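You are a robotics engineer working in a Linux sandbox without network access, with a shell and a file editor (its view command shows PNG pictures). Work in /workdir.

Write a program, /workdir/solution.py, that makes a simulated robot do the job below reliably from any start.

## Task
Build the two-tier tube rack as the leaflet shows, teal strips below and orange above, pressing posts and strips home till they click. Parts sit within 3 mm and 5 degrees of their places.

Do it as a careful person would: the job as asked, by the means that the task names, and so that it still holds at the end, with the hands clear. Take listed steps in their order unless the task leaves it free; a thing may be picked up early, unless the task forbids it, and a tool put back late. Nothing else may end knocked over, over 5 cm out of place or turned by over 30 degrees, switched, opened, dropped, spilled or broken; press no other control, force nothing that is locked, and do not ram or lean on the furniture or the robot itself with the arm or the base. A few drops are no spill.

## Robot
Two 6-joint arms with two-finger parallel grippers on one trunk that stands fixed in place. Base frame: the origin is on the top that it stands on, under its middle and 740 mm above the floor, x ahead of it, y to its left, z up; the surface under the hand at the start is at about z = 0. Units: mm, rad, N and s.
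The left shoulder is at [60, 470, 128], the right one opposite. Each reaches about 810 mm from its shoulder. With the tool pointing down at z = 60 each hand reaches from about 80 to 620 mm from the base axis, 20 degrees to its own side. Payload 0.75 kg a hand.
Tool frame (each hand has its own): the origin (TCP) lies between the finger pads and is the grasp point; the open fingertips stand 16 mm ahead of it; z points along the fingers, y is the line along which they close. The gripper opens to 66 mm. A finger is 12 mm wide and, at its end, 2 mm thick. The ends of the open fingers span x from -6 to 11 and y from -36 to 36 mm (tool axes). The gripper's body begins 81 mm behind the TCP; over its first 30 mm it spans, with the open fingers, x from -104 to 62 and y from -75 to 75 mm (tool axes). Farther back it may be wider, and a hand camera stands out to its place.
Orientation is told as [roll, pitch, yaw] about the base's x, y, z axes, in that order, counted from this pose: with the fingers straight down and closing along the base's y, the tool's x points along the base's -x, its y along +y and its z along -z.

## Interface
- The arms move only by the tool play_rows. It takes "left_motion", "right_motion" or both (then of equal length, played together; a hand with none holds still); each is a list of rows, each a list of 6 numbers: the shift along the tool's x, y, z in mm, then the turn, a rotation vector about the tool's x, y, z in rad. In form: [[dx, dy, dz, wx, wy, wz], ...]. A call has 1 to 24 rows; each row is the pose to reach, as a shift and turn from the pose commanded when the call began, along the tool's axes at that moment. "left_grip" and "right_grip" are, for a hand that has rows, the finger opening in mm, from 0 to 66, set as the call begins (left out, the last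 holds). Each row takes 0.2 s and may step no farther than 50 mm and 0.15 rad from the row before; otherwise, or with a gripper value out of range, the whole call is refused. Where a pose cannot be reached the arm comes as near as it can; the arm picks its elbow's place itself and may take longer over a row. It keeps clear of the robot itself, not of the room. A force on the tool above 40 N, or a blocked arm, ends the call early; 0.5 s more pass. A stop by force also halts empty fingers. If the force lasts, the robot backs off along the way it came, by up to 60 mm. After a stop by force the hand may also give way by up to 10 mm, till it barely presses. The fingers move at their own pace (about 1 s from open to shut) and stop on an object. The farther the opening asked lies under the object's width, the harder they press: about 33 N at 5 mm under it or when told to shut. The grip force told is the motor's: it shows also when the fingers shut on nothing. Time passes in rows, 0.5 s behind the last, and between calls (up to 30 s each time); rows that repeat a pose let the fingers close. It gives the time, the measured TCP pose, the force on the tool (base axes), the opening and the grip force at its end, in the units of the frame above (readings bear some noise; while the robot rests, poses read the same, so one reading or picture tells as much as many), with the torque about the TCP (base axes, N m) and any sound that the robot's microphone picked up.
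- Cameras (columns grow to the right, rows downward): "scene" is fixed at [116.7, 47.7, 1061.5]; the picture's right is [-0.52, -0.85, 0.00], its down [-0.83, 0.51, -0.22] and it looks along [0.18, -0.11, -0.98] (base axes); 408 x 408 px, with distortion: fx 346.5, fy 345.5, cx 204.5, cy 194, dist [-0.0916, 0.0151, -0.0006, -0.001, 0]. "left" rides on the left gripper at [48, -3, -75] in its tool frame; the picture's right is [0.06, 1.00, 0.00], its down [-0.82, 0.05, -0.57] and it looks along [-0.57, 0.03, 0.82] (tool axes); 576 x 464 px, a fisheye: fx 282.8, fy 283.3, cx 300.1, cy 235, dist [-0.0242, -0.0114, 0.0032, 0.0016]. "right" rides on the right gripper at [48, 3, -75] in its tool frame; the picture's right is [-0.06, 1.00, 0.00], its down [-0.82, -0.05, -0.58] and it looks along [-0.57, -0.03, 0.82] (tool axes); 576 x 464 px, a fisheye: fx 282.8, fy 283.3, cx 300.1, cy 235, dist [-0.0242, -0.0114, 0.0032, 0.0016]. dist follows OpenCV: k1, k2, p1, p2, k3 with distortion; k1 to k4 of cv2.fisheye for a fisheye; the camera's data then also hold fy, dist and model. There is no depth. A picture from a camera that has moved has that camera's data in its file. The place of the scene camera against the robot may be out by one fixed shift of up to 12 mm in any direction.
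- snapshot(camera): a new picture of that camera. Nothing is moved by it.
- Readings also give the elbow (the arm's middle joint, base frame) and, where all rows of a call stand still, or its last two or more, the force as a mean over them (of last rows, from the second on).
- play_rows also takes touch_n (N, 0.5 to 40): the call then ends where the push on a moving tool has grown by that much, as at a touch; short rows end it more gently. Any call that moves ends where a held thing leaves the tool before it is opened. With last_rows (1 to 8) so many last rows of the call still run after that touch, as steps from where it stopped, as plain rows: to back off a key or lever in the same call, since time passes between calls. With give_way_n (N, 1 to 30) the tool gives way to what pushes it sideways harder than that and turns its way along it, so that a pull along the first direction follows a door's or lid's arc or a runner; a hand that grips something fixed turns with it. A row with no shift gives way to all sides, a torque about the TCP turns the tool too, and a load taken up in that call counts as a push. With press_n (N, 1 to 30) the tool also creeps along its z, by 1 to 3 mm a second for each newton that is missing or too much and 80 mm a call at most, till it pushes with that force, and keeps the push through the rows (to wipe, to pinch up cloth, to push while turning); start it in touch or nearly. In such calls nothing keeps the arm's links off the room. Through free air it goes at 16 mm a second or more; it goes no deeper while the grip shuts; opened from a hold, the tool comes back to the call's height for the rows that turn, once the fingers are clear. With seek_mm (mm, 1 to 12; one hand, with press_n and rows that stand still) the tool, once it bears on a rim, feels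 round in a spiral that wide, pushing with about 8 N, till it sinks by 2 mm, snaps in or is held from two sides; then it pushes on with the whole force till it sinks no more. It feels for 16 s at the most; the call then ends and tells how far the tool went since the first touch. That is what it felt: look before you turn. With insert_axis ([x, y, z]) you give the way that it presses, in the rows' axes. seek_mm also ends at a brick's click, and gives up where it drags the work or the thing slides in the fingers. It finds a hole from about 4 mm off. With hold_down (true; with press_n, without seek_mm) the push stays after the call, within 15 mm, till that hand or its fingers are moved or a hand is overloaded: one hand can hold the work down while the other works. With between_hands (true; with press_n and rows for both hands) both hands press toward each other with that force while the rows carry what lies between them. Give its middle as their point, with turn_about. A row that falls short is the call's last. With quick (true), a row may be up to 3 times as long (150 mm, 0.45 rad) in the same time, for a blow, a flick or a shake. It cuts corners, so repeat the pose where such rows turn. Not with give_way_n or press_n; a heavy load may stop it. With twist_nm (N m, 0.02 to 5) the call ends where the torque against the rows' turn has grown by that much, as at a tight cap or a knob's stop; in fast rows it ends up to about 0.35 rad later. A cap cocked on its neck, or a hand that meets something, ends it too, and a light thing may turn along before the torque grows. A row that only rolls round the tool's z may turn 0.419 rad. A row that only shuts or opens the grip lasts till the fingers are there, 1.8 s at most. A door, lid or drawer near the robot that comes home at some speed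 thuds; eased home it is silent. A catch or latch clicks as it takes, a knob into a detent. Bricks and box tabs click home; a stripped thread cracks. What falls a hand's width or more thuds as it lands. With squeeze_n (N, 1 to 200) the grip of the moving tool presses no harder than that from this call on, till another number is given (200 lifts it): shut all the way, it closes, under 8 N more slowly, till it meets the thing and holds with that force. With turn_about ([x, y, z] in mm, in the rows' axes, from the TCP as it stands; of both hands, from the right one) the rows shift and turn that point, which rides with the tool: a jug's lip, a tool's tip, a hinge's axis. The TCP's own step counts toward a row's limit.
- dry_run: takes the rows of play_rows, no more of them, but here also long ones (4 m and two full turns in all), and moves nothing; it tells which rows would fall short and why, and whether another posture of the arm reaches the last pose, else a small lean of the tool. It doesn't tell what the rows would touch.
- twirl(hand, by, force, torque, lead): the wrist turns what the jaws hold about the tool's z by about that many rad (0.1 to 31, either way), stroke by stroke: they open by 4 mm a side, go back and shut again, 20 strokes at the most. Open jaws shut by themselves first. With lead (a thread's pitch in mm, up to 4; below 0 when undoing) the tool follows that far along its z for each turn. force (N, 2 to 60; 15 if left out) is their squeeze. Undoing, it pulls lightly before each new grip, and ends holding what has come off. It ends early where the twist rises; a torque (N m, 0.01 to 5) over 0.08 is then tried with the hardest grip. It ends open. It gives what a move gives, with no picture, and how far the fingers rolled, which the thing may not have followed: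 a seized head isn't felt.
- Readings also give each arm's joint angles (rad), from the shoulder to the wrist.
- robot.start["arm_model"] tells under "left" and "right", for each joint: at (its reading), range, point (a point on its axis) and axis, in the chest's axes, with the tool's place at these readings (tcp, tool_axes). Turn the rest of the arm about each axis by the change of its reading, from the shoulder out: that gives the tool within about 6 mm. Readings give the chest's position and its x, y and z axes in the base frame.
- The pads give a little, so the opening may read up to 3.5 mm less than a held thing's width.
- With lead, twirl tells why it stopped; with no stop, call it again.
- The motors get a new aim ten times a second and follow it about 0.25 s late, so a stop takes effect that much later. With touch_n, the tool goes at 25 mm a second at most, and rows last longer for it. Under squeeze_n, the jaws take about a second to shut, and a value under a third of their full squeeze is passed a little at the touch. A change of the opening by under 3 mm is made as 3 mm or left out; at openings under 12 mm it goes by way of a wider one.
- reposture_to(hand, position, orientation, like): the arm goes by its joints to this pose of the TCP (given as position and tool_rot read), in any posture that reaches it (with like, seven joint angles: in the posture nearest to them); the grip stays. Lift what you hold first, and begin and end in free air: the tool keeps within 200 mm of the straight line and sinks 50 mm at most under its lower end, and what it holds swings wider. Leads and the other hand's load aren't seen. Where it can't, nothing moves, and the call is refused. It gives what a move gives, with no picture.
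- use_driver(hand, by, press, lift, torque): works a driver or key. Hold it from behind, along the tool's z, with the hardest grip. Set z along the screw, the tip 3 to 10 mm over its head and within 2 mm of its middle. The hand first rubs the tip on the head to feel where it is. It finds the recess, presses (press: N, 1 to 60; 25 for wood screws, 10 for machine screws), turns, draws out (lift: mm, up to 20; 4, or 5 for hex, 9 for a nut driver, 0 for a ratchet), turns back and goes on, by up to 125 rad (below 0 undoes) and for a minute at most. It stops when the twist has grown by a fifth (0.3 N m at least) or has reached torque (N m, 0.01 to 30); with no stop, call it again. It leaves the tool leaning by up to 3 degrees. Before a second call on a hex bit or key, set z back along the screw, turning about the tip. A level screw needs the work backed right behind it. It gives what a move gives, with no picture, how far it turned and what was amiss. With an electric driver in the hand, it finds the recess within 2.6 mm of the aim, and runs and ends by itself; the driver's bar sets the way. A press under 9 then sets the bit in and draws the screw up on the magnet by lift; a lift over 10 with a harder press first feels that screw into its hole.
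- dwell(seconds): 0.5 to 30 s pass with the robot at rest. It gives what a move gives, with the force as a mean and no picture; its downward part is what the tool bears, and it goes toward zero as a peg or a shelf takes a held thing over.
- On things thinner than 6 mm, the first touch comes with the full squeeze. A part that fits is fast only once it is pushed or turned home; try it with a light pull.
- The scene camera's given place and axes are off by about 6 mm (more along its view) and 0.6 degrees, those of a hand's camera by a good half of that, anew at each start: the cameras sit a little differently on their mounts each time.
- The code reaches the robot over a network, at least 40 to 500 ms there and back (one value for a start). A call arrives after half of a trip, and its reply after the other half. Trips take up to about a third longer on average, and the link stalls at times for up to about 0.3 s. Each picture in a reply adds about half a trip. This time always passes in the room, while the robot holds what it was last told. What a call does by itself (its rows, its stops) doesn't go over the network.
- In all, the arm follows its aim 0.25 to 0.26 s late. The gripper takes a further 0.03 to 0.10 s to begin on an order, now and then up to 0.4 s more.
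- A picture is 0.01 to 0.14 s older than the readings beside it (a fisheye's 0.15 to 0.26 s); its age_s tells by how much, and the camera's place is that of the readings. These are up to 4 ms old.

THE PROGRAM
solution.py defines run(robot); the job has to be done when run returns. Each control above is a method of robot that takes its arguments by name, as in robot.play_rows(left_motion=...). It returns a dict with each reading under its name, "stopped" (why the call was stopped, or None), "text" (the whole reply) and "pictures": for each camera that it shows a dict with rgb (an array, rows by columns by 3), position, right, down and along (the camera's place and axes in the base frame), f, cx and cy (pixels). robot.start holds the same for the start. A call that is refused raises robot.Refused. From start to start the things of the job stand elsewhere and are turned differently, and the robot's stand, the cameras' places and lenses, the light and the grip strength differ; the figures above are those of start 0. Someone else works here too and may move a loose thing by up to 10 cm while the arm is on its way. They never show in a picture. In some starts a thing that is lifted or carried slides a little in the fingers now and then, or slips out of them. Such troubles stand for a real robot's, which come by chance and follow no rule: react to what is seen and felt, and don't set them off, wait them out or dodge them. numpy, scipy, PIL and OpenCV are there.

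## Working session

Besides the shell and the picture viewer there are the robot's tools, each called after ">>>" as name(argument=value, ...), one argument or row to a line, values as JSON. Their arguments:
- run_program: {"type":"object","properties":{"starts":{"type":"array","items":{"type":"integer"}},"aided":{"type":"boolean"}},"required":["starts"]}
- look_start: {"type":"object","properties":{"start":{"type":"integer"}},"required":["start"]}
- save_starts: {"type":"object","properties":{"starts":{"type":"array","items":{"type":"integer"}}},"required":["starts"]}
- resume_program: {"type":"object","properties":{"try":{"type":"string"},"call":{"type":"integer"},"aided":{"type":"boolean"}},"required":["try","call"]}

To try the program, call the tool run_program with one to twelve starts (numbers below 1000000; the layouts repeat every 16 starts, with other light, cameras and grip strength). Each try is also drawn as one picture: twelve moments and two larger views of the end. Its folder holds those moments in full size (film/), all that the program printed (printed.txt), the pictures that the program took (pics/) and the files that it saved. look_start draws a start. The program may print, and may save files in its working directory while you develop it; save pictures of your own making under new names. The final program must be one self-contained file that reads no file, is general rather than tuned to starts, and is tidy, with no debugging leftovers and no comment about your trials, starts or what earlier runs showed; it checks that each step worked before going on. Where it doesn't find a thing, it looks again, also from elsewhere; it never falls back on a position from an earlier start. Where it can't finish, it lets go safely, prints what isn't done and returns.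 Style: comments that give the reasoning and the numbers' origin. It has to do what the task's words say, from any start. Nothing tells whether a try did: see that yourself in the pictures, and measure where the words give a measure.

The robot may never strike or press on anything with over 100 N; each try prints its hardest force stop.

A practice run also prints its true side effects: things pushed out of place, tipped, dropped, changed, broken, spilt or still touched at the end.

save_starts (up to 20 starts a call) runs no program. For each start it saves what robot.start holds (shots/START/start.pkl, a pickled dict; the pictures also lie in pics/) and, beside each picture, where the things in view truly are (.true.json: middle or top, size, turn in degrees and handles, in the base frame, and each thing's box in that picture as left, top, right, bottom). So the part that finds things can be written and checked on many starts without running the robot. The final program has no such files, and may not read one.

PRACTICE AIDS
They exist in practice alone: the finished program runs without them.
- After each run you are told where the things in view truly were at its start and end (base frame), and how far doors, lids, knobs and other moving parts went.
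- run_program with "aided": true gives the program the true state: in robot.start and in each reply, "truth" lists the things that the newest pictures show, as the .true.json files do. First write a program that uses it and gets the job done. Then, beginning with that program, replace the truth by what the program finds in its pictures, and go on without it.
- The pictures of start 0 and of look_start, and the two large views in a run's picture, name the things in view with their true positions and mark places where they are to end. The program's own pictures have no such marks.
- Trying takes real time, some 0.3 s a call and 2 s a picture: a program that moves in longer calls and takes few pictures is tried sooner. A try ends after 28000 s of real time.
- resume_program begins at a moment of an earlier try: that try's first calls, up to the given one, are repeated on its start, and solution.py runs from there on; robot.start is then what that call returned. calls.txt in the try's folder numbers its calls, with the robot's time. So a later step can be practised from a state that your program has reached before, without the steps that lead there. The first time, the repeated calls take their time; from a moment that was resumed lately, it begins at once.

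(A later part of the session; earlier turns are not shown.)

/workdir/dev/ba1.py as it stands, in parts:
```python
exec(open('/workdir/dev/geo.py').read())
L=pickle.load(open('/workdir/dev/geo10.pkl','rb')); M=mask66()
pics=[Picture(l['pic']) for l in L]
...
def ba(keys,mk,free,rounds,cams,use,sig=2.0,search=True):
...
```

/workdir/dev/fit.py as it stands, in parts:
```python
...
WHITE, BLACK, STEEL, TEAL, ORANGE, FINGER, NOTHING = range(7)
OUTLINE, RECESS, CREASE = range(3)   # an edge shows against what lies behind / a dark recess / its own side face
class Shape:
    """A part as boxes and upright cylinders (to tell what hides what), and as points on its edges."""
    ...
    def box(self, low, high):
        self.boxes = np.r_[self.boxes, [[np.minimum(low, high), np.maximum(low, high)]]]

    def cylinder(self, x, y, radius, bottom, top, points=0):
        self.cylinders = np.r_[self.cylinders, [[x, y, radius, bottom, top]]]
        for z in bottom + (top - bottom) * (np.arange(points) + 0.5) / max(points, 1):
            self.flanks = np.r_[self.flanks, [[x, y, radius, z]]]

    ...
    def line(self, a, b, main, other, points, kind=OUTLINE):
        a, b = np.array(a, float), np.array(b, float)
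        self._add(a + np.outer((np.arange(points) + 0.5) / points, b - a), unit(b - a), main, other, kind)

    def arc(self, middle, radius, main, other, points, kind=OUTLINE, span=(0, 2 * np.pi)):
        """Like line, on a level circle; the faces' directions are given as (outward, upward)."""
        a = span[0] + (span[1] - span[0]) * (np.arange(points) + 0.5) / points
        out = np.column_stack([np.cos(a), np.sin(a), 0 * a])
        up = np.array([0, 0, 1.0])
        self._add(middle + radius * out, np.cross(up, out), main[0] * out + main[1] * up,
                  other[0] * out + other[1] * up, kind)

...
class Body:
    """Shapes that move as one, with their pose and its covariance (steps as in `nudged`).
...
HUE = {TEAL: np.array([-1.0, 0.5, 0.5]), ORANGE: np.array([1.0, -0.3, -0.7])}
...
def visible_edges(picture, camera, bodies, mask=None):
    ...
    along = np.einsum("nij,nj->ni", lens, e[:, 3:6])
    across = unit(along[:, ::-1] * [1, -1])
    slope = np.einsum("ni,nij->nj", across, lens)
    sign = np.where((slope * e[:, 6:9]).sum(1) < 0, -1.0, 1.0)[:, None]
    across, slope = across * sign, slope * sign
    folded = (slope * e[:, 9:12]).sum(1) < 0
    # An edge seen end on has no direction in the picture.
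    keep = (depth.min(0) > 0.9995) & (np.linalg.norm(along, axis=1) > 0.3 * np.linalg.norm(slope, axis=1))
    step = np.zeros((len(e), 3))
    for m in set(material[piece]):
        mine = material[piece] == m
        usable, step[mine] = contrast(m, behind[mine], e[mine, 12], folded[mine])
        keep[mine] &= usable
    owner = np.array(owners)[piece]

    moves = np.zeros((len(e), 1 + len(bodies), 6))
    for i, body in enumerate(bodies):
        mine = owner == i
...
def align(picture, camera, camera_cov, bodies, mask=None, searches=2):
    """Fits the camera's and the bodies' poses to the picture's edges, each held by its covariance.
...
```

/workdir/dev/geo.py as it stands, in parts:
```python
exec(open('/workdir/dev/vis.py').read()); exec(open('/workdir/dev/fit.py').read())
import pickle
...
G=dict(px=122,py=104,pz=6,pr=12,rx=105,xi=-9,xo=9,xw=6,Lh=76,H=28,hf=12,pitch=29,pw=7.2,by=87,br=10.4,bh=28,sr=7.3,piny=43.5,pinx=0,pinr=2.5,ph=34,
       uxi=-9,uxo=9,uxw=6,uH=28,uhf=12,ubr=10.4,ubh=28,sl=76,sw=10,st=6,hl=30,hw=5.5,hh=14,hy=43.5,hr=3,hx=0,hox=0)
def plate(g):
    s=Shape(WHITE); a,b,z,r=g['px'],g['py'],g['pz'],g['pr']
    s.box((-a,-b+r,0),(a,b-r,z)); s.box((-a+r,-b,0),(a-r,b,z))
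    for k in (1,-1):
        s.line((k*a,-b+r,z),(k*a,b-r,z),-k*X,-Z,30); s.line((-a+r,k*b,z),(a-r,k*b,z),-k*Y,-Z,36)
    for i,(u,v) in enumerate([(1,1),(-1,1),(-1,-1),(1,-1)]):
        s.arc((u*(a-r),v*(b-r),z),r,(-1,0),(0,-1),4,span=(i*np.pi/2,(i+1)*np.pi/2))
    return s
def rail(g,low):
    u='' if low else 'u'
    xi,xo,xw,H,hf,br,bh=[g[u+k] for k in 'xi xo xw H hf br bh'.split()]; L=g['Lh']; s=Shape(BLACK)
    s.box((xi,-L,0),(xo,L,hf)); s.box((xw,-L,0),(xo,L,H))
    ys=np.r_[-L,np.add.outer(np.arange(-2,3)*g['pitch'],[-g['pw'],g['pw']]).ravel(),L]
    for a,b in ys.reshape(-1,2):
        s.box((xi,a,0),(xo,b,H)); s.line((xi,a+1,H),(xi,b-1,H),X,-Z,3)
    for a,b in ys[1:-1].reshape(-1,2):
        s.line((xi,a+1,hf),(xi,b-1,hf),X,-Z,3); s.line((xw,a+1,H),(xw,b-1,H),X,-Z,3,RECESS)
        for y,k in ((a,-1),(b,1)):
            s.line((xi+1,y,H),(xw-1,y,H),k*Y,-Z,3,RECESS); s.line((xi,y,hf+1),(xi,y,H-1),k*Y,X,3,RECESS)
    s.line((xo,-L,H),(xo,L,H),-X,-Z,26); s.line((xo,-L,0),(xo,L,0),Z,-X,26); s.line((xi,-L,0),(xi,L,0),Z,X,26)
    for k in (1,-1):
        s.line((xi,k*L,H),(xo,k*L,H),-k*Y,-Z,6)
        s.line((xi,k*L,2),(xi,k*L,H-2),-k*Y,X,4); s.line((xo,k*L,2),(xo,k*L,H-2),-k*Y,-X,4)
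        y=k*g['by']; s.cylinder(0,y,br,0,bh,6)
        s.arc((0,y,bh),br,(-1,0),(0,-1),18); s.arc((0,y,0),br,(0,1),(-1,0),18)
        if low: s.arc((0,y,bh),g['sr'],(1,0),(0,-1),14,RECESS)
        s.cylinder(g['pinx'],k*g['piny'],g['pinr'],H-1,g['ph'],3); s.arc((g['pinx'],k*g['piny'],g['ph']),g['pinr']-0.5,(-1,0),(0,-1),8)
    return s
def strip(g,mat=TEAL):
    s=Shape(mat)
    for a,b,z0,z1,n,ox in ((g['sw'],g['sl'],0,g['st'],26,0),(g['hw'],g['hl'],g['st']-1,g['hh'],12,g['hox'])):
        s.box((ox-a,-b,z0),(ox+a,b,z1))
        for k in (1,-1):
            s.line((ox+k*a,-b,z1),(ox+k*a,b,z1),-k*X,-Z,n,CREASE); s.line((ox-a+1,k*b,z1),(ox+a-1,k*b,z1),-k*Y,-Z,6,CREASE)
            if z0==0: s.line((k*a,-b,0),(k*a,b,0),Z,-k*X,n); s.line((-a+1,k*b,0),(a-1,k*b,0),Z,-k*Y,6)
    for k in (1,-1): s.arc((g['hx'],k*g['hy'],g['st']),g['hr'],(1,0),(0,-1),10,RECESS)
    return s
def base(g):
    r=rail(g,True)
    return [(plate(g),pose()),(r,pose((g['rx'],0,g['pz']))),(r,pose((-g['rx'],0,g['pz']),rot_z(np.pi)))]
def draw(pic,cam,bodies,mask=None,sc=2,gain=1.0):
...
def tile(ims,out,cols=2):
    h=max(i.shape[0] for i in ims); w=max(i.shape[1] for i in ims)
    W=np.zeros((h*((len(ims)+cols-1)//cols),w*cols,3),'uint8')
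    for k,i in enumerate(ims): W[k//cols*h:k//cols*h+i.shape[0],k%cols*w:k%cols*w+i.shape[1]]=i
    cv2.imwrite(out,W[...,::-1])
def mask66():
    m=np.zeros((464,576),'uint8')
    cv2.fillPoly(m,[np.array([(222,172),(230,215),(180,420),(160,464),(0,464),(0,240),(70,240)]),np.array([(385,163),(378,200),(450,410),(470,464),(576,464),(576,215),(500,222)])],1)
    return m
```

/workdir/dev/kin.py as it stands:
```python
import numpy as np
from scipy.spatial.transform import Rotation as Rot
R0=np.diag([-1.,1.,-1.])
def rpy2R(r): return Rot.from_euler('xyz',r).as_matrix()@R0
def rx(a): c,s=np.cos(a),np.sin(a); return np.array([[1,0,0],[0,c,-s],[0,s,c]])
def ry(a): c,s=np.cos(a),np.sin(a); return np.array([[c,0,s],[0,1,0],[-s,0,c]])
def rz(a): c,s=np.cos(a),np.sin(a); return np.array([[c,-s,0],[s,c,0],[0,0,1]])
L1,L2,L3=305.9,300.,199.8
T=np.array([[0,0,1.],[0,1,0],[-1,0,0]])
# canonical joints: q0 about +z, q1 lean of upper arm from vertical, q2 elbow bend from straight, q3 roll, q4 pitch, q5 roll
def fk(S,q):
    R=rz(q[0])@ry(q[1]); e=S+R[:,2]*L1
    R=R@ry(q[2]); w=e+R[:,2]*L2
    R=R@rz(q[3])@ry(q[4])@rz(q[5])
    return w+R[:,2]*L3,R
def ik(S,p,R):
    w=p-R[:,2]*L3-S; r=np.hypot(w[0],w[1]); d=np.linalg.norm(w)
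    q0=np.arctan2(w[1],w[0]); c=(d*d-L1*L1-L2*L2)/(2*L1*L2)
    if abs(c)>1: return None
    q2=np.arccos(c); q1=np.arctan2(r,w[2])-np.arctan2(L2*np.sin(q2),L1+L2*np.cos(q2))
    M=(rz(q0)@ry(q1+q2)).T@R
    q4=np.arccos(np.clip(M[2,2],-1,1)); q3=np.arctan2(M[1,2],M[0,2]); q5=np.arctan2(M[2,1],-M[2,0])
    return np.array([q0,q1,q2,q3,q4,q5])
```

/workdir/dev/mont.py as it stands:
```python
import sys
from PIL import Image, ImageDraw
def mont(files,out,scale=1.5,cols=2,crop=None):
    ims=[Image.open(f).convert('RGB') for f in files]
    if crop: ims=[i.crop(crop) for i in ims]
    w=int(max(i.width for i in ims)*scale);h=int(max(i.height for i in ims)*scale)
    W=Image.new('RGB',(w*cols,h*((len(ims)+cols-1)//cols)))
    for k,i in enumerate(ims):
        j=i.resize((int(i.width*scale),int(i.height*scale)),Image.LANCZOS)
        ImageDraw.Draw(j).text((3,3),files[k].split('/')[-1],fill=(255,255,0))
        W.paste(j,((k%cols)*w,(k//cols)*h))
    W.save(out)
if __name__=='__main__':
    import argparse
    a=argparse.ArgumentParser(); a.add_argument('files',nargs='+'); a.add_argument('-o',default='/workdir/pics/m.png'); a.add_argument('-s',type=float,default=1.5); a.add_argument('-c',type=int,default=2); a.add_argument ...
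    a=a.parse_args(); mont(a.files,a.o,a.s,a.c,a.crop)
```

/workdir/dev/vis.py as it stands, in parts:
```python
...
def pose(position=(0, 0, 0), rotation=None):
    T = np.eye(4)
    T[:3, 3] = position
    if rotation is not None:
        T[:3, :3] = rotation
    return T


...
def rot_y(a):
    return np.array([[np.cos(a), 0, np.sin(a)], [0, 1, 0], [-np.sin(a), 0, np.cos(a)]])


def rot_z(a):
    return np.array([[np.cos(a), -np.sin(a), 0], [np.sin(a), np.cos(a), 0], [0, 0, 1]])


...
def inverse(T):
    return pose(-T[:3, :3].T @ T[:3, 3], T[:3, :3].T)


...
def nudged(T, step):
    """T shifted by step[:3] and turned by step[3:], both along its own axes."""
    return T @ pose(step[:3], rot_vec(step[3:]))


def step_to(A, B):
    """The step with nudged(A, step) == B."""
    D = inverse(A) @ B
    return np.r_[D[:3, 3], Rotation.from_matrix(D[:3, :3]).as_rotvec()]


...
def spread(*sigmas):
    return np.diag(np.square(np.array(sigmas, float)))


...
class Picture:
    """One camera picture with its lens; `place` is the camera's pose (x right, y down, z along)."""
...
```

View /workdir/pics/m.png

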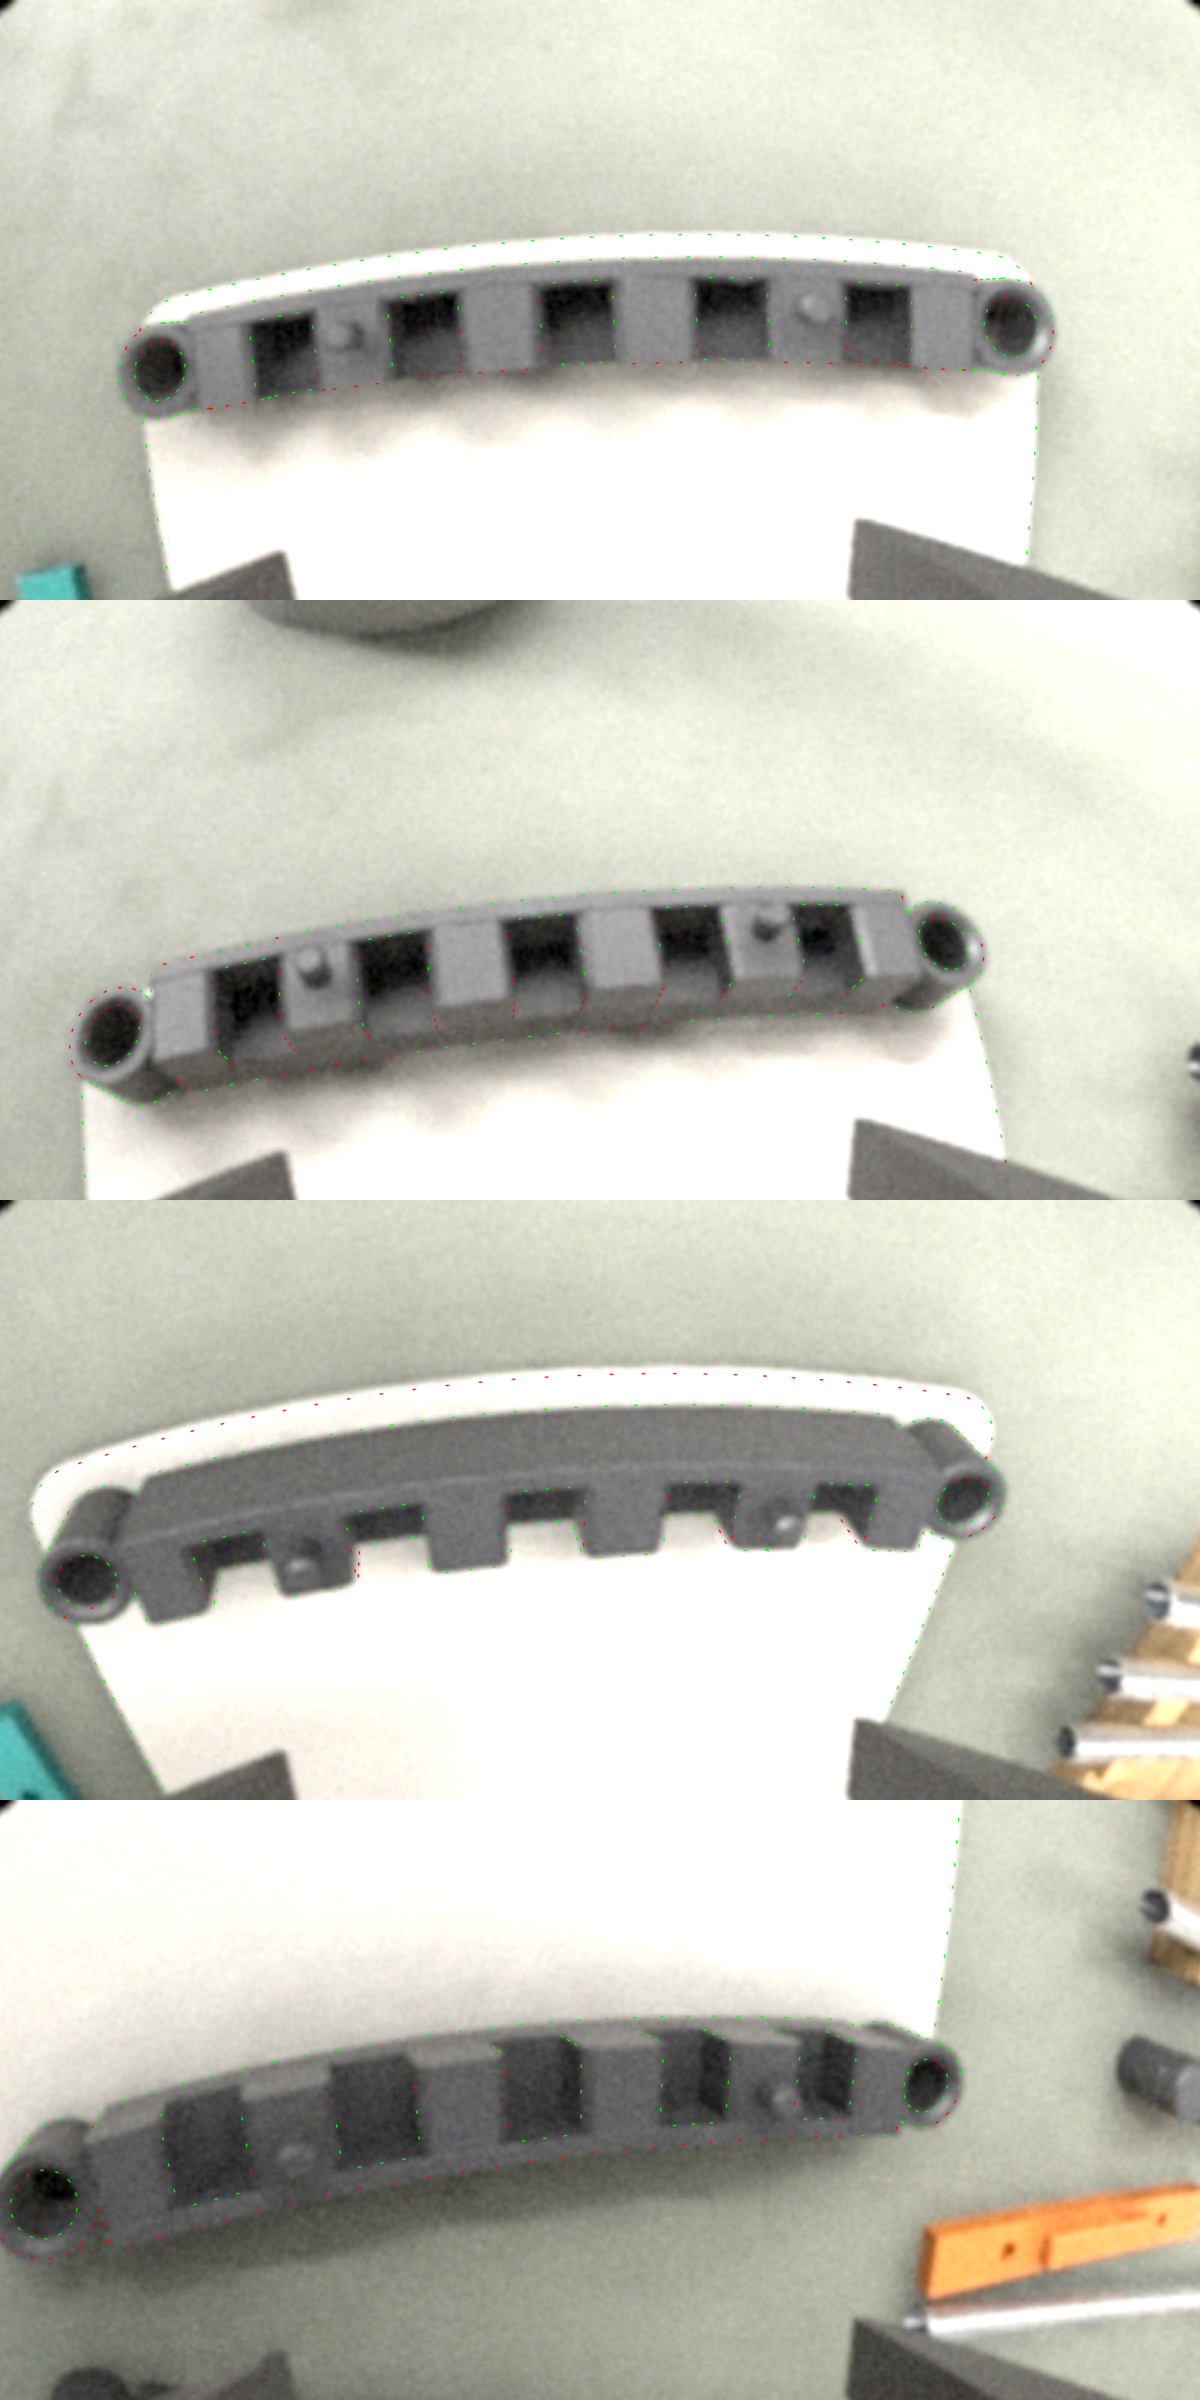

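```bash
cd /workdir; python3 - <<'E'
import re
s=open('dev/fit.py').read()
s=s.replace("""    step = np.zeros((len(e), 3))
    for m in set""","""    # A face's direction vector may carry its width; the edges of a sliver cannot be told apart.
    for face, shown in ((e[:, 6:9], True), (e[:, 9:12], folded)):
        keep &= ~(shown & (np.linalg.norm(face, axis=1) > 1.5) & (np.abs((slope * face).sum(1)) < 3.5))
    step = np.zeros((len(e), 3))
    for m in set""")
open('dev/fit.py','w').write(s)
s=open('dev/geo.py').read()
s=s.replace("s.line((k*a,-b+r,z),(k*a,b-r,z),-k*X,-Z,30); s.line((-a+r,k*b,z),(a-r,k*b,z),-k*Y,-Z,36)","""s.line((k*a,-b+r,z),(k*a,b-r,z),-k*X,-Z*z,30); s.line((-a+r,k*b,z),(a-r,k*b,z),-k*Y,-Z*z,36)
        s.line((k*a,-b+r,0),(k*a,b-r,0),Z*z,-k*X,15); s.line((-a+r,k*b,0),(a-r,k*b,0),Z*z,-k*Y,18)""")
s=s.replace("r,(-1,0),(0,-1),4,span","r,(-1,0),(0,-z),4,span")
s=s.replace("s.arc((0,y,bh),g['sr'],(1,0),(0,-1),14,RECESS)","s.arc((0,y,bh+0.01),g['sr'],(1,0),(0,-1),14,RECESS)")
s=s.replace("s.arc((0,y,0),br,(0,1),(-1,0),18)","s.arc((0,y,0),br if low else g['ufr'],(0,1),(-1,0),18)")
s=s.replace("s.line((k*a,-b,0),(k*a,b,0),Z,-k*X,n); s.line((-a+1,k*b,0),(a-1,k*b,0),Z,-k*Y,6)","s.line((k*a,-b,0),(k*a,b,0),Z*z1,-k*X,n); s.line((-a+1,k*b,0),(a-1,k*b,0),Z*z1,-k*Y,6)")
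s=s.replace("s.cylinder(g['pinx'],k*g['piny'],g['pinr'],H-1,g['ph'],3); s.arc((g['pinx'],k*g['piny'],g['ph']),g['pinr']-0.5,(-1,0),(0,-1),8)","s.cylinder(g['pinx'],k*g['piny'],g['pinr'],H-1,g[u+'ph'],3); s.arc((g['pinx'],k*g['piny'],g[u+'ph']),g['pinr']-0.5,(-1,0),(0,-1),8,RECESS)")
open('dev/geo.py','w').write(s)
E
cat > dev/ba2.py <<'E'
exec(open('/workdir/dev/ba1.py').read().split("if __name__")[0])
G0,cams=pickle.load(open('/workdir/dev/cams1.pkl','rb')); G.update(G0)
G.update(bh=22,sr=8,pinx=0,piny=42,ph=32,uph=33,ufr=10.3,uxi=-10,uxo=10,uxw=6,uH=25,uhf=11,ubr=10,ubh=27,hy=42,sl=75,hl=29)
keys='pz pr rx xi xo xw Lh H hf pitch pw by br bh sr piny pinx pinr ph'.split()
ba(keys,lambda g:[base(g)],[[B,np.zeros((6,6))]],8,cams,range(34))
flat=spread(5,5,0,0,0,.05)
for i in range(34,49): cams[i]=nudged(pics[i].place,step_to(pics[31].place,cams[31]))
U=Body([(rail(G,False),pose())],pose((477,-3,0),rot_z(np.radians(-27))),flat)
S=Body([(strip(G),pose())],pose((290,-125,0),rot_z(np.radians(90))),spread(15,15,0,0,0,.1))
align(pics[25],cams[25],np.zeros((6,6)),[U,Body(base(G),B)],M); align(pics[6],cams[6],np.zeros((6,6)),[S,Body(base(G),B)],M,3)
print(U.place[:3,3],U.support,S.place[:3,3],S.support)
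keys='uxi uxo uxw uH uhf ubr ubh ufr uph sl sw st hl hw hh hy hr hx hox'.split()
mk=lambda g:[base(g),[(rail(g,False),pose())],[(strip(g),pose())]]
free=[[B,np.zeros((6,6))],[U.place,flat],[S.place,flat]]
ba(keys,mk,free,12,cams,range(49))
pickle.dump((G,cams,free),open('/workdir/dev/cams2.pkl','wb'))
bs=[Body(m,f[0]) for m,f in zip(mk(G),free)]
tile([draw(pics[i],cams[i],bs,M,3,1.6)[60:560,300:1500] for i in (39,40,47)],'/workdir/pics/m.png',1)
E
time python3 dev/ba2.py
```

```text
3 sup 0.79 rms 0.42 pz=3.00 pr=12.88 rx=104.99 xi=-9.95 xo=9.89 xw=5.97 Lh=75.62 H=24.54 hf=11.29 pitch=27.96 pw=6.59 by=87.04 br=10.05 bh=20.21 sr=7.70 piny=42.10 pinx=0.26 pinr=2.75 ph=31.87
7 sup 0.71 rms 0.30 pz=2.95 pr=12.79 rx=105.03 xi=-9.98 xo=9.85 xw=5.91 Lh=75.60 H=24.54 hf=11.22 pitch=27.96 pw=6.57 by=87.02 br=10.12 bh=19.93 sr=7.40 piny=42.11 pinx=0.27 pinr=2.66 ph=31.66
sd [0.51 0.32 0.04 0.04 0.04 0.05 0.09 0.06 0.21 0.02 0.02 0.05 0.03 0.08 0.05 0.08 0.08 0.06 0.11]
[474.01  -5.82   0.  ] 0.5238095238095238 [ 290.51 -126.42    0.  ] 0.15151515151515152
3 sup 0.74 rms 0.44 uxi=-9.58 uxo=10.32 uxw=6.26 uH=22.23 uhf=10.19 ubr=9.88 ubh=22.59 ufr=10.91 uph=29.60 sl=73.41 sw=9.97 st=6.68 hl=28.73 hw=5.70 hh=12.09 hy=42.92 hr=3.13 hx=-0.19 hox=-0.12
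7 sup 0.65 rms 0.32 uxi=-9.65 uxo=10.27 uxw=6.16 uH=22.19 uhf=9.76 ubr=9.87 ubh=22.48 ufr=10.87 uph=29.37 sl=72.02 sw=9.89 st=6.32 hl=27.78 hw=5.64 hh=11.90 hy=42.03 hr=3.04 hx=-0.07 hox=-0.10
11 sup 0.68 rms 0.33 uxi=-9.63 uxo=10.30 uxw=6.19 uH=22.20 uhf=9.32 ubr=9.85 ubh=22.53 ufr=10.85 uph=29.39 sl=71.49 sw=9.90 st=4.95 hl=27.44 hw=5.59 hh=10.56 hy=41.73 hr=2.96 hx=-0.01 hox=-0.10
sd [0.07 0.09 0.09 0.07 2.   0.06 0.12 0.1  0.11 0.14 0.04 0.16 0.11 0.06 0.2  0.11 0.06 0.09 0.07]
real	0m28.511s
user	0m52.782s
sys	0m1.281s
```

View /workdir/pics/m.png

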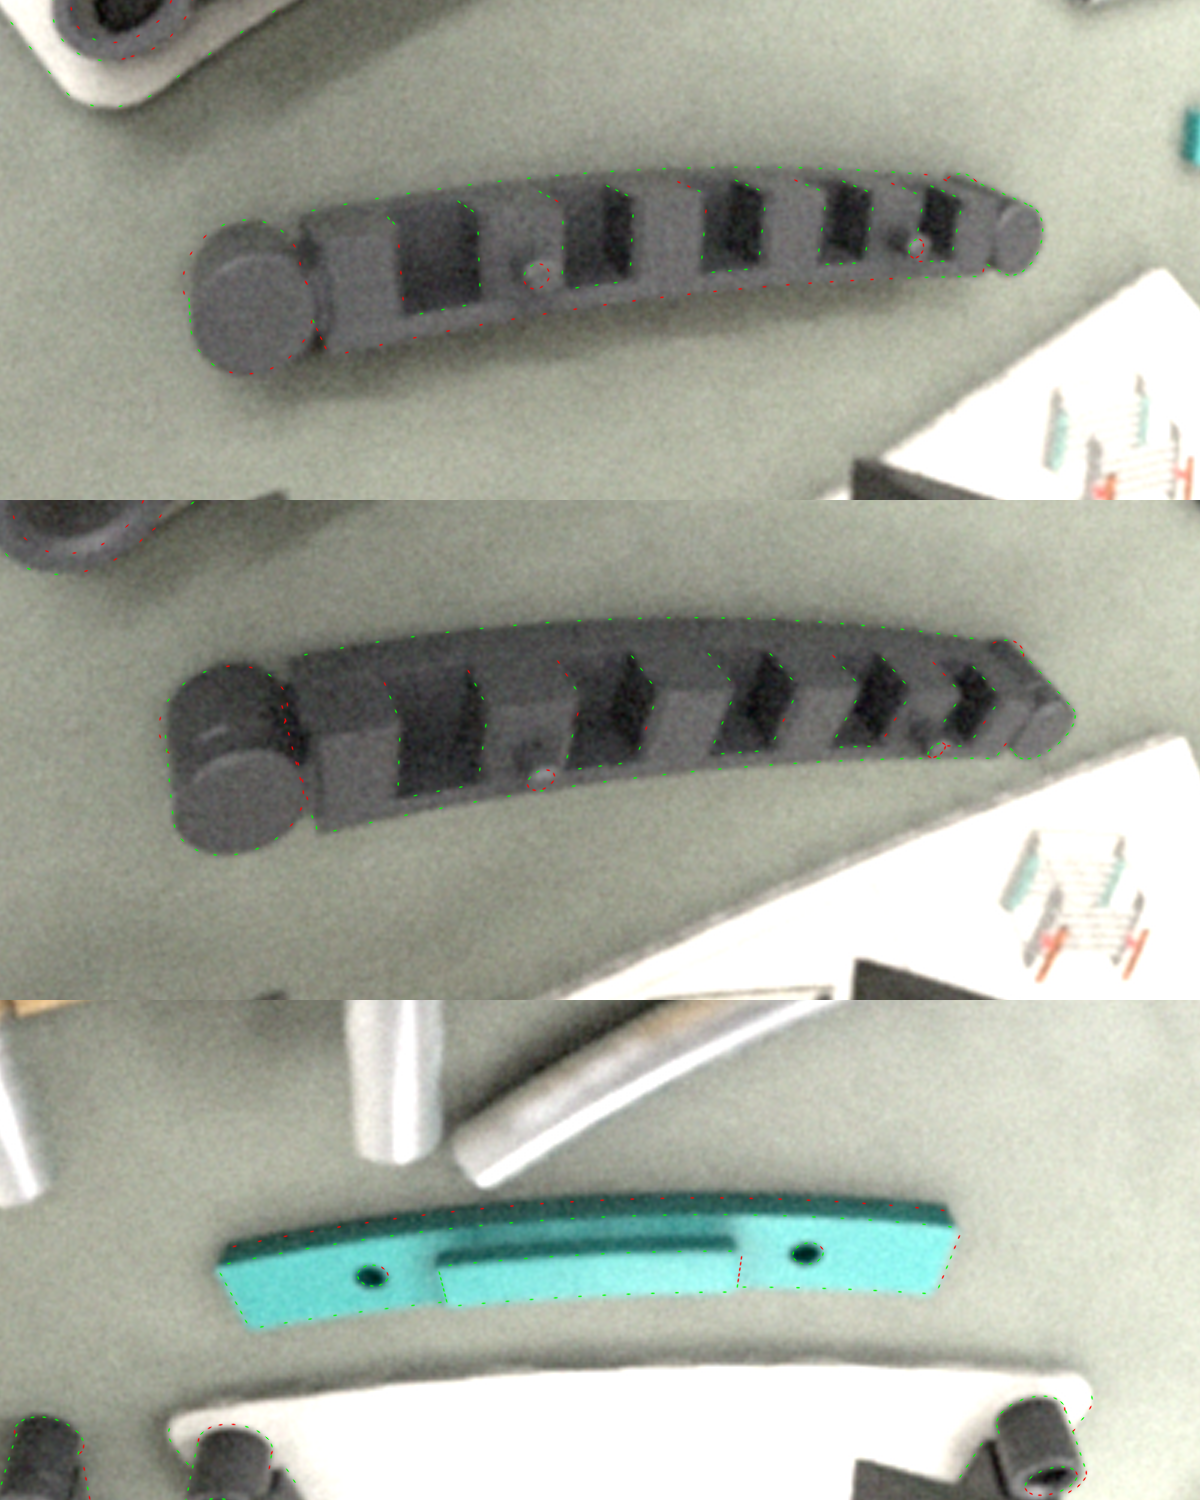

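```bash
cd /workdir; python3 - <<'E'
s=open('dev/geo.py').read()
s=s.replace("y=k*g['by']; s.cylinder(0,y,br,0,bh,6)","y=k*g['by']; z0=0 if low else g['uz0']; s.cylinder(0,y,br,z0,bh,6)")
s=s.replace("s.arc((0,y,0),br if low else g['ufr'],(0,1),(-1,0),18)","s.arc((0,y,z0),br if low else g['ufr'],(0,1),(-1,0),18)")
s=s.replace("Z*z,-k*X,15)","Z*z,-k*X,15)").replace("s.box((-a,-b+r,0),(a,b-r,z))","s.box((-a,-b+r,0),(a,b-r,z))")
s+='''
def tube(L=220):
    s=Shape(STEEL); s.cylinder(0,0,6,-L/2,L/2,int(L/5))
    for k in (1,-1): s.arc((0,0,k*L/2),6,(0,-k),(-1,0),16)
    return s
'''
open('dev/geo.py','w').write(s)
E
cat > dev/ba3.py <<'E'
exec(open('/workdir/dev/ba1.py').read().split("if __name__")[0])
G0,cams,free=pickle.load(open('/workdir/dev/cams2.pkl','rb')); G.update(G0)
G.update(uz0=-2,ufr=10.1,bh=20,sr=7.4,pz=3,st=6,hy=42,hh=12)
fl=spread(5,5,3,0,0,.05)
T=pose((212,-207,6),rot_z(np.radians(33))@rot_y(np.pi/2))
free=[[B,np.zeros((6,6))],[free[1][0],fl],[free[2][0],fl],[T,spread(3,3,3,.03,0,0)]]
tb=tube()
mk=lambda g:[base(g),[(rail(g,False),pose())],[(strip(g),pose())],[(tb,pose())]]
bs=[Body(m,f[0]) for m,f in zip(mk(G),free)]; bs[3].cov=spread(3,5,5,.05,0,0)
align(pics[6],cams[6],np.zeros((6,6)),bs,M); free[3][0]=bs[3].place
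keys='uxi uxo uxw uH ubr ubh ufr uz0 uph sl sw st hl hw hh hy hr'.split()
ba(keys,mk,free,16,cams,range(49))
for f in free: print(f[0][:3,3])
pickle.dump((G,cams,free),open('/workdir/dev/cams3.pkl','wb'))
# ---- kinematic error model
import kin
S=np.array([60.,-470,128]); MOUNT=inverse(pose(*kin.fk(S,L[0]['q'])))@pics[0].place
for i in range(0,49,3):
    print(i,L[i]['q'],step_to(pics[i].place,cams[i])*[1,1,1,1e3,1e3,1e3])
E
cd dev; time python3 ba3.py
```

```text
3 sup 0.79 rms 0.42 uxi=-9.56 uxo=10.28 uxw=6.23 uH=23.00 ubr=10.00 ubh=23.27 ufr=9.90 uz0=-1.41 uph=30.45 sl=72.06 sw=9.94 st=6.61 hl=27.70 hw=5.61 hh=12.21 hy=42.02 hr=2.97
7 sup 0.71 rms 0.31 uxi=-9.61 uxo=10.24 uxw=6.15 uH=22.95 ubr=10.01 ubh=23.17 ufr=9.90 uz0=-1.46 uph=30.23 sl=72.06 sw=9.94 st=6.62 hl=27.73 hw=5.60 hh=12.22 hy=42.01 hr=2.97
11 sup 0.71 rms 0.31 uxi=-9.62 uxo=10.23 uxw=6.15 uH=22.95 ubr=10.02 ubh=23.16 ufr=9.91 uz0=-1.46 uph=30.20 sl=72.04 sw=9.94 st=6.64 hl=27.73 hw=5.60 hh=12.21 hy=41.99 hr=2.97
15 sup 0.71 rms 0.31 uxi=-9.62 uxo=10.23 uxw=6.14 uH=22.95 ubr=10.02 ubh=23.16 ufr=9.91 uz0=-1.46 uph=30.20 sl=72.04 sw=9.94 st=6.65 hl=27.75 hw=5.60 hh=12.21 hy=41.98 hr=2.97
sd [0.07 0.09 0.09 0.11 0.06 0.14 0.12 0.2  0.14 0.08 0.03 0.18 0.09 0.05 0.2  0.08 0.05]
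[277.  22.   0.]
[476.32  -3.49  -1.34]
[ 285.29 -120.94   -2.13]
[ 211.82 -208.3     7.15]
0 [ 1.3   0.89  0.27 -0.19  1.94  1.22] [ 4.66 -1.27  2.65  2.54  9.91 17.26]
3 [ 0.86  0.13  1.65  0.48  0.94 -0.93] [  5.58  -1.35   5.93 -10.35   0.38   3.17]
6 [0.9  0.64 1.34 0.58 1.43 0.79] [ 5.13 -1.51  6.62  1.74 10.43  8.47]
9 [ 1.15  0.09  2.08  0.7   0.42 -1.  ] [  5.91  -0.04   7.14 -11.06   3.94   5.1 ]
12 [ 1.52  0.44  1.53 -0.5   1.03  1.71] [ 6.99 -1.88  1.31  3.76 12.05 19.32]
15 [1.21 0.83 0.84 0.15 1.54 1.2 ] [ 5.51 -2.2   3.76  1.28 14.58 14.34]
18 [ 1.33  0.58  1.26  0.06  1.07 -0.26] [  6.36   1.07   6.74 -13.45   2.28   7.49]
21 [1.05 1.1  0.53 0.6  1.65 1.11] [ 4.37 -2.01  5.88  1.95 16.41 10.27]
24 [ 1.29  0.47  1.6   0.42  0.45 -0.61] [  6.31   0.48   7.56 -14.01   2.27   7.4 ]
27 [ 0.71  0.51  1.5   0.63  0.82 -1.22] [ 5.66 -1.66  6.57 -6.69  0.22  0.51]
30 [ 0.79  0.6   1.35  0.58  0.83 -1.1 ] [ 6.03 -1.    6.79 -6.02 -0.68  1.53]
33 [ 0.85  0.7   1.19  0.53  0.85 -1.  ] [ 6.05 -1.14  6.43 -7.82 -0.77  2.36]
36 [ 0.71  0.52  1.52  0.4   0.59 -0.67] [ 5.72 -1.55  5.19 -6.39  4.06  5.01]
39 [ 0.8   0.68  1.21 -0.04  0.8   1.24] [ 3.56 -3.05  3.16 -2.39  9.26 10.92]
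42 [ 0.55  0.74  1.27  0.96  0.89 -1.23] [ 4.57 -3.16  5.59 -3.94  3.63  2.91]
45 [ 1.26  0.33  1.76 -0.61  0.98  1.59] [ 6.54 -1.82  1.7   4.64 10.86 18.3 ]
48 [ 1.13  0.98  0.75 -0.22  1.89 -0.46] [ 5.98  1.81  6.79 -9.13  5.43  8.45]
real	0m29.600s
user	0m56.517s
sys	0m1.090s
```

```bash
cd /workdir
cat > dev/shapes.py <<'E'


# ---------------------------------------------------------------- the kit
# Sizes in mm, measured in close pictures of the parts. The rack's axes: x along the tubes, y along
# the rails, z up from the table under its middle.

PLATE_TOP = 6.0
RAIL_X = 105.0          # the rails' middle lines
RAIL_TOP = 24.5         # above a rail's foot
POCKET_FLOOR = 11.3
POCKET_PITCH = 28.0
POST_Y = 87.0
PIN_Y = 42.0
TUBE_LENGTH, POST_LENGTH, TUBE_RADIUS = 220.0, 130.0, 6.0


def plate_shape():
    s, a, b, r, z = Shape(WHITE), 122.0, 104.0, 12.7, PLATE_TOP
    s.box((-a, r - b, 0), (a, b - r, z))
    s.box((r - a, -b, 0), (a - r, b, z))
    for k in (1, -1):
        s.line((k * a, r - b, z), (k * a, b - r, z), -k * X, -3 * Z, 30)
        s.line((r - a, k * b, z), (a - r, k * b, z), -k * Y, -3 * Z, 40)
    for i, (u, v) in enumerate([(1, 1), (-1, 1), (-1, -1), (1, -1)]):
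        s.arc((u * (a - r), v * (b - r), z), r, (-1, 0), (0, -3), 4, span=(i * np.pi / 2, (i + 1) * np.pi / 2))
    return s


def rail_shape(upper):
    """A rail with its back wall towards +x. An upper one stands on its bosses, whose sockets face down."""
    s, side, wall, end, top, floor = Shape(BLACK), 9.93, 5.93, 75.6, RAIL_TOP, POCKET_FLOOR
    foot, boss_top = (1.5, 24.6) if upper else (0.0, 20.0)
    s.box((-side, -end, foot), (side, end, floor))
    s.box((wall, -end, foot), (side, end, top))
    ys = np.r_[-end, np.add.outer(np.arange(-2, 3) * POCKET_PITCH, [-6.57, 6.57]).ravel(), end]
    for a, b in ys.reshape(-1, 2):
        s.box((-side, a, foot), (side, b, top))
        s.line((-side, a + 1, top), (-side, b - 1, top), X, -Z, 3)
    for a, b in ys[1:-1].reshape(-1, 2):
        s.line((-side, a + 1, floor), (-side, b - 1, floor), X, -Z, 3)
        s.line((wall, a + 1, top), (wall, b - 1, top), X, -Z, 3, RECESS)
        for y, k in ((a, -1), (b, 1)):
            s.line((1 - side, y, top), (wall - 1, y, top), k * Y, -Z, 3, RECESS)
            s.line((-side, y, floor + 1), (-side, y, top - 1), k * Y, X, 2, RECESS)
    s.line((side, -end, top), (side, end, top), -X, -Z, 26)
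    for k in (1, -1):
        s.line((k * side, -end, foot), (k * side, end, foot), Z, -k * X, 26)
        s.line((-side, k * end, top), (side, k * end, top), -k * Y, -Z, 5)
        for x in (side, -side):
            s.line((x, k * end, 3), (x, k * end, top - 2), -k * Y, -np.sign(x) * X, 3)
        s.cylinder(0, k * POST_Y, 10.05, 0, boss_top, 5)
        s.arc((0, k * POST_Y, boss_top), 10.05, (-1, 0), (0, -1), 18)
        s.arc((0, k * POST_Y, 0), 10.05, (0, 1), (-1, 0), 18)
        if not upper:
            s.arc((0, k * POST_Y, boss_top), 7.4, (1, 0), (0, -1), 10, RECESS)
        s.cylinder(0, k * PIN_Y, 2.6, top - 1, 32.0, 2)
    return s


def strip_shape(hue):
    """A strip along y, with the rib that serves as its handle."""
    s = Shape(hue)
    for a, b, low, top, n in ((9.95, 72.0, 1.5, 8.1, 26), (5.6, 27.8, 7.0, 13.7, 10)):
        s.box((-a, -b, low), (a, b, top))
        for k in (1, -1):
            s.line((k * a, -b, top), (k * a, b, top), -k * X, -Z, n, CREASE)
            s.line((1 - a, k * b, top), (a - 1, k * b, top), -k * Y, -Z, int(a * 0.8), CREASE)
    for k in (1, -1):
        s.line((k * 9.95, -72, 1.5), (k * 9.95, 72, 1.5), 6.6 * Z, -k * X, 13)
        s.line((-9, k * 72, 1.5), (9, k * 72, 1.5), 6.6 * Z, -k * Y, 4)
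        s.arc((0, k * PIN_Y, 8.1), 3.0, (1, 0), (0, -1), 10, RECESS)
    return s


def rod_shape(length):
    """A tube or post along z, about its middle."""
    s = Shape(STEEL)
    s.cylinder(0, 0, TUBE_RADIUS, -length / 2, length / 2, int(length / 5))
    for k in (1, -1):
        s.arc((0, 0, k * length / 2), TUBE_RADIUS, (0, -k), (-1, 0), 16)
    return s


PLATE, LOWER_RAIL, UPPER_RAIL = plate_shape(), rail_shape(False), rail_shape(True)
STRIPS = {hue: strip_shape(hue) for hue in HUE}
TUBE, POST = rod_shape(TUBE_LENGTH), rod_shape(POST_LENGTH)


def rail_place(side, height):
    """A rail on the rack's side +1 or -1, its pockets facing inward."""
    return pose((side * RAIL_X, 0, height), rot_z(0 if side > 0 else np.pi))


BASE = [(PLATE, pose())] + [(LOWER_RAIL, rail_place(side, PLATE_TOP)) for side in (1, -1)]
E
echo "exec(open('/workdir/dev/shapes.py').read())" >> dev/geo.py
cat > dev/cal1.py <<'E'
exec(open('/workdir/dev/geo.py').read())
import kin
from scipy.optimize import least_squares
B=pose((277,22,0),rot_z(np.radians(-1))); M=mask66()
L=pickle.load(open('/workdir/dev/geo10.pkl','rb')); _,cams,_=pickle.load(open('/workdir/dev/cams3.pkl','rb'))
S=np.array([60.,-470,128]); D=[]
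for i in list(range(34))+list(range(44,49)):
    p=Picture(L[i]['pic']); c=pose((0,0,3))@cams[i]; b=Body(BASE,B)
    c,C=align(p,c,spread(5,5,5,.03,.03,.03),[b],M,1); D.append((L[i]['q'],L[i]['qc'],c,C[:6,:6],p.place))
MOUNT=inverse(pose(*kin.fk(S,D[0][0])))@D[0][4]
print('mount',MOUNT, 'sd',np.sqrt(np.diag(D[10][3]))*[1,1,1,1e3,1e3,1e3])
print('mount noise',np.std([step_to(pose(*kin.fk(S,d[0]))@MOUNT,d[4]) for d in D],0)*[1,1,1,1e3,1e3,1e3])
def tq(q):
    # lever arms (m) of unit loads about shoulder, elbow, roll, pitch
    p,R=kin.fk(S,q); R1=kin.rz(q[0])@kin.ry(q[1]); R2=R1@kin.ry(q[2]); R3=R2@kin.rz(q[3])
    e=S+R1[:,2]*305.9; w=e+R2[:,2]*300; h=w+R[:,2]*80+R[:,0]*-15
    g=np.array([0,0,-1.])
    ms=[((S+e)/2,0.8),((e+w)/2,0.8),(h,0.8)]
    t=lambda o,a,k: sum(m*np.cross(x-o,g)@a for x,m in ms[k:])*9.81e-3
    return np.array([0,t(S,R1[:,1],0),t(e,R1[:,1],1),t(w,R2[:,2],2),t(w,R3[:,1],2),0])
def model(x,q,qc,lev):
    dq=x[:6].copy()
    if lev>=1: dq+=x[12:18]*tq(q)
    if lev>=2: dq+=x[18:24]*np.tanh(tq(q)/0.05)
    if lev>=3: dq+=x[24:30]*np.tanh((qc-q)/0.002)
    return pose(x[30:33]*[1,1,0])@pose(*kin.fk(S,q+dq))@nudged(MOUNT,x[6:12])
pr=np.r_[[.03]*6,3,3,3,.006,.006,.006,[.02]*6,[.01]*12,1,1,1]
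for lev in range(4):
    def f(x): return np.r_[np.concatenate([np.linalg.solve(np.linalg.cholesky(C+spread(.3,.3,.3,.001,.001,.001)),step_to(model(x,q,qc,lev),c)) for q,qc,c,C,_ in D]),x/pr]
    x=least_squares(f,np.zeros(33),x_scale=pr).x
    r=np.array([step_to(model(x,q,qc,lev),c) for q,qc,c,C,_ in D])
    print(lev,'res',r.std(0)*[1,1,1,1e3,1e3,1e3]); print('  off',x[:6]*1e3,'mount',x[6:12]*[1,1,1,1e3,1e3,1e3],'\n  sag',x[12:18]*1e3,'play',x[18:24]*1e3,'dirplay',x[24:30]*1e3,x[30:32])
# step data
L=pickle.load(open('/workdir/dev/fing26.pkl','rb')); c0=None
m=np.zeros((464,576),'uint8'); cv2.fillPoly(m,[np.array([(300,168),(130,240),(60,240),(40,464),(560,464),(550,215),(450,222)])],1)
for l in L:
    if l['tag']=='finger': continue
    p=Picture(l['pic']); b=Body(BASE,B)
    c,C=align(p,p.place if c0 is None else p.place@off,spread(6,6,6,.03,.03,.03),[b],m,2); off=inverse(p.place)@c
    qt=kin.ik(S,*(lambda T:(T[:3,3],T[:3,:3]))(c@inverse(MOUNT)))
    if c0 is None: c0=(l['qc'],qt,l['q'])
    print(l['tag'],'%.2f'%b.support,np.round((l['qc']-c0[0])[0]*1e3),'meas',(l['q']-c0[2])*1e3,'true-meas',(qt-l['q']-c0[1]+c0[2])*1e3)
E
cd dev; python3 cal1.py
```

```text
mount [[ -0.06  -0.82  -0.58  47.75]
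 [  1.    -0.05  -0.03   2.53]
 [ -0.    -0.58   0.82 -74.48]
 [  0.     0.     0.     1.  ]] sd [0.41 0.34 0.16 1.45 1.92 1.05]
mount noise [0.14 0.23 0.29 0.89 0.76 0.5 ]
0 res [0.61 0.99 0.38 4.4  2.02 1.98]
  off [-0.97  1.73 -8.35 -1.52 -3.69  5.46] mount [3.36 0.59 3.82 3.86 7.24 4.59] 
  sag [ 0.  0. -0.  0. -0. -0.] play [ 0.  0.  0. -0. -0.  0.] dirplay [ 0.  0.  0. -0.  0. -0.] [-4.32  0.78]
1 res [0.6  0.97 0.4  4.39 2.03 1.95]
  off [ -1.06   2.84 -10.83  -1.54  -3.22   5.44] mount [3.4  0.65 3.82 3.72 7.46 4.73] 
  sag [ 0.   -0.14  0.69  1.73 -3.09  0.  ] play [-0. -0.  0.  0.  0.  0.] dirplay [0. 0. 0. 0. 0. 0.] [-4.37  0.77]
2 res [0.62 0.97 0.41 4.41 2.   1.74]
  off [-1.43  1.38 -7.93 -1.6  -3.18  5.  ] mount [3.37 0.6  3.8  3.66 7.53 4.77] 
  sag [-0.   -0.05  0.36  8.3   0.77 -0.  ] play [-0.    0.15 -0.88 -1.63 -1.   -0.  ] dirplay [-0.  0. -0.  0. -0.  0.] [-4.41  1.07]
3 res [0.62 0.89 0.39 4.2  1.89 1.68]
  off [-1.64  1.35 -7.64 -1.   -3.18  4.6 ] mount [3.4  0.55 3.74 3.35 7.64 4.82] 
  sag [-0.   -0.01  0.29  8.57  2.6   0.  ] play [-0.    0.15 -0.85 -1.67 -1.31  0.  ] dirplay [ 0.1   0.92  0.25 -0.15 -0.25  0.12] [-4.34  1.15]
rest 0.82 0.0 meas [0. 0. 0. 0. 0. 0.] true-meas [0. 0. 0. 0. 0. 0.]
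rest 0.83 0.0 meas [ 0.12 -0.54  0.54  0.   -0.01  0.12] true-meas [ 0.17  0.69 -1.38 -0.27  1.01  0.24]
rest 0.81 0.0 meas [ 0.12 -0.63  0.03  0.    0.6   0.11] true-meas [ 0.27  0.02 -0.18 -0.25  0.04  0.38]
rest 0.81 0.0 meas [ 0.65 -2.2   2.24 -0.81 -1.86  0.76] true-meas [-0.37  1.32 -2.39  0.91  2.75 -0.43]
step 0.80 7.0 meas [ 7.28 -1.44  0.75  1.33  5.71  7.06] true-meas [-2.03  0.97 -1.98 -0.77 -0.79  1.41]
step 0.84 14.0 meas [14.94 -1.36 -1.68  6.39 11.37 14.14] true-meas [-2.44  1.26 -2.28  0.43  3.43  0.12]
step 0.83 21.0 meas [21.92 -0.69 -4.09 12.85 14.59 20.48] true-meas [-0.71  1.52 -2.36  0.01  2.61  0.88]
step 0.81 28.0 meas [ 28.21   2.92 -10.86  22.9   21.88  26.89] true-meas [-0.3   0.51 -0.9  -2.25  1.35  0.97]
step 0.82 35.0 meas [ 33.86  11.88 -24.6   31.62  34.66  33.96] true-meas [ 1.66 -1.2   2.39 -4.07 -1.85  3.3 ]
step 0.89 42.0 meas [ 44.7   18.36 -31.01  36.14  40.14  44.5 ] true-meas [ 2.77 -3.88  7.3  -6.97 -7.05  4.83]
step 0.89 35.0 meas [ 44.69  19.62 -30.99  30.3   33.96  44.83] true-meas [ 3.2  -2.5   4.44 -4.01 -3.85  5.04]
step 0.87 28.0 meas [ 37.63  19.52 -28.98  29.52  26.85  36.8 ] true-meas [ 4.11 -0.39  0.42 -3.13  0.64  5.99]
step 0.76 21.0 meas [ 30.96  18.73 -25.8   19.42  22.72  30.91] true-meas [ 1.53  3.11 -5.24  0.31  5.72  1.95]
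step 0.85 14.0 meas [ 22.77  19.97 -26.21  19.59  20.63  22.7 ] true-meas [ 1.1   0.88 -1.37 -0.74  2.33  1.27]
step 0.83 7.0 meas [ 17.58  13.36 -18.15   6.47  13.13  16.76] true-meas [ 0.81  2.25 -3.49  1.33  3.18  1.41]
step 0.83 0.0 meas [ 7.96  4.59 -9.92  4.29  4.63  9.47] true-meas [ 1.53  2.16 -2.62 -0.12  3.14 -0.06]
step 0.82 -7.0 meas [ 4.38 -1.57 -1.8  -7.36 -0.87  7.24] true-meas [-0.41 -1.86  3.64  1.35 -2.05 -1.33]
step 0.82 -14.0 meas [ -6.86 -10.15   5.77  -7.56  -9.91  -5.82] true-meas [ 2.92 -1.48  3.4  -1.44 -1.58  2.96]
step 0.80 -21.0 meas [-11.87 -15.37  10.05 -19.41 -15.92  -9.23] true-meas [ 2.06 -4.36  8.65  1.17 -6.47  0.55]
step 0.81 -14.0 meas [-11.98 -17.41  15.39 -18.73 -15.15  -9.43] true-meas [ 0.87 -3.21  5.93 -1.22 -6.96  1.09]
step 0.82 -7.0 meas [ -7.21 -17.7   15.12 -11.87  -6.54  -5.71] true-meas [-0.1  -2.28  4.58 -1.7  -3.7   0.51]
step 0.80 0.0 meas [ -1.3  -16.61  11.96  -4.73  -0.93  -0.73] true-meas [-0.42 -1.36  2.2  -0.33 -1.72 -0.22]
```

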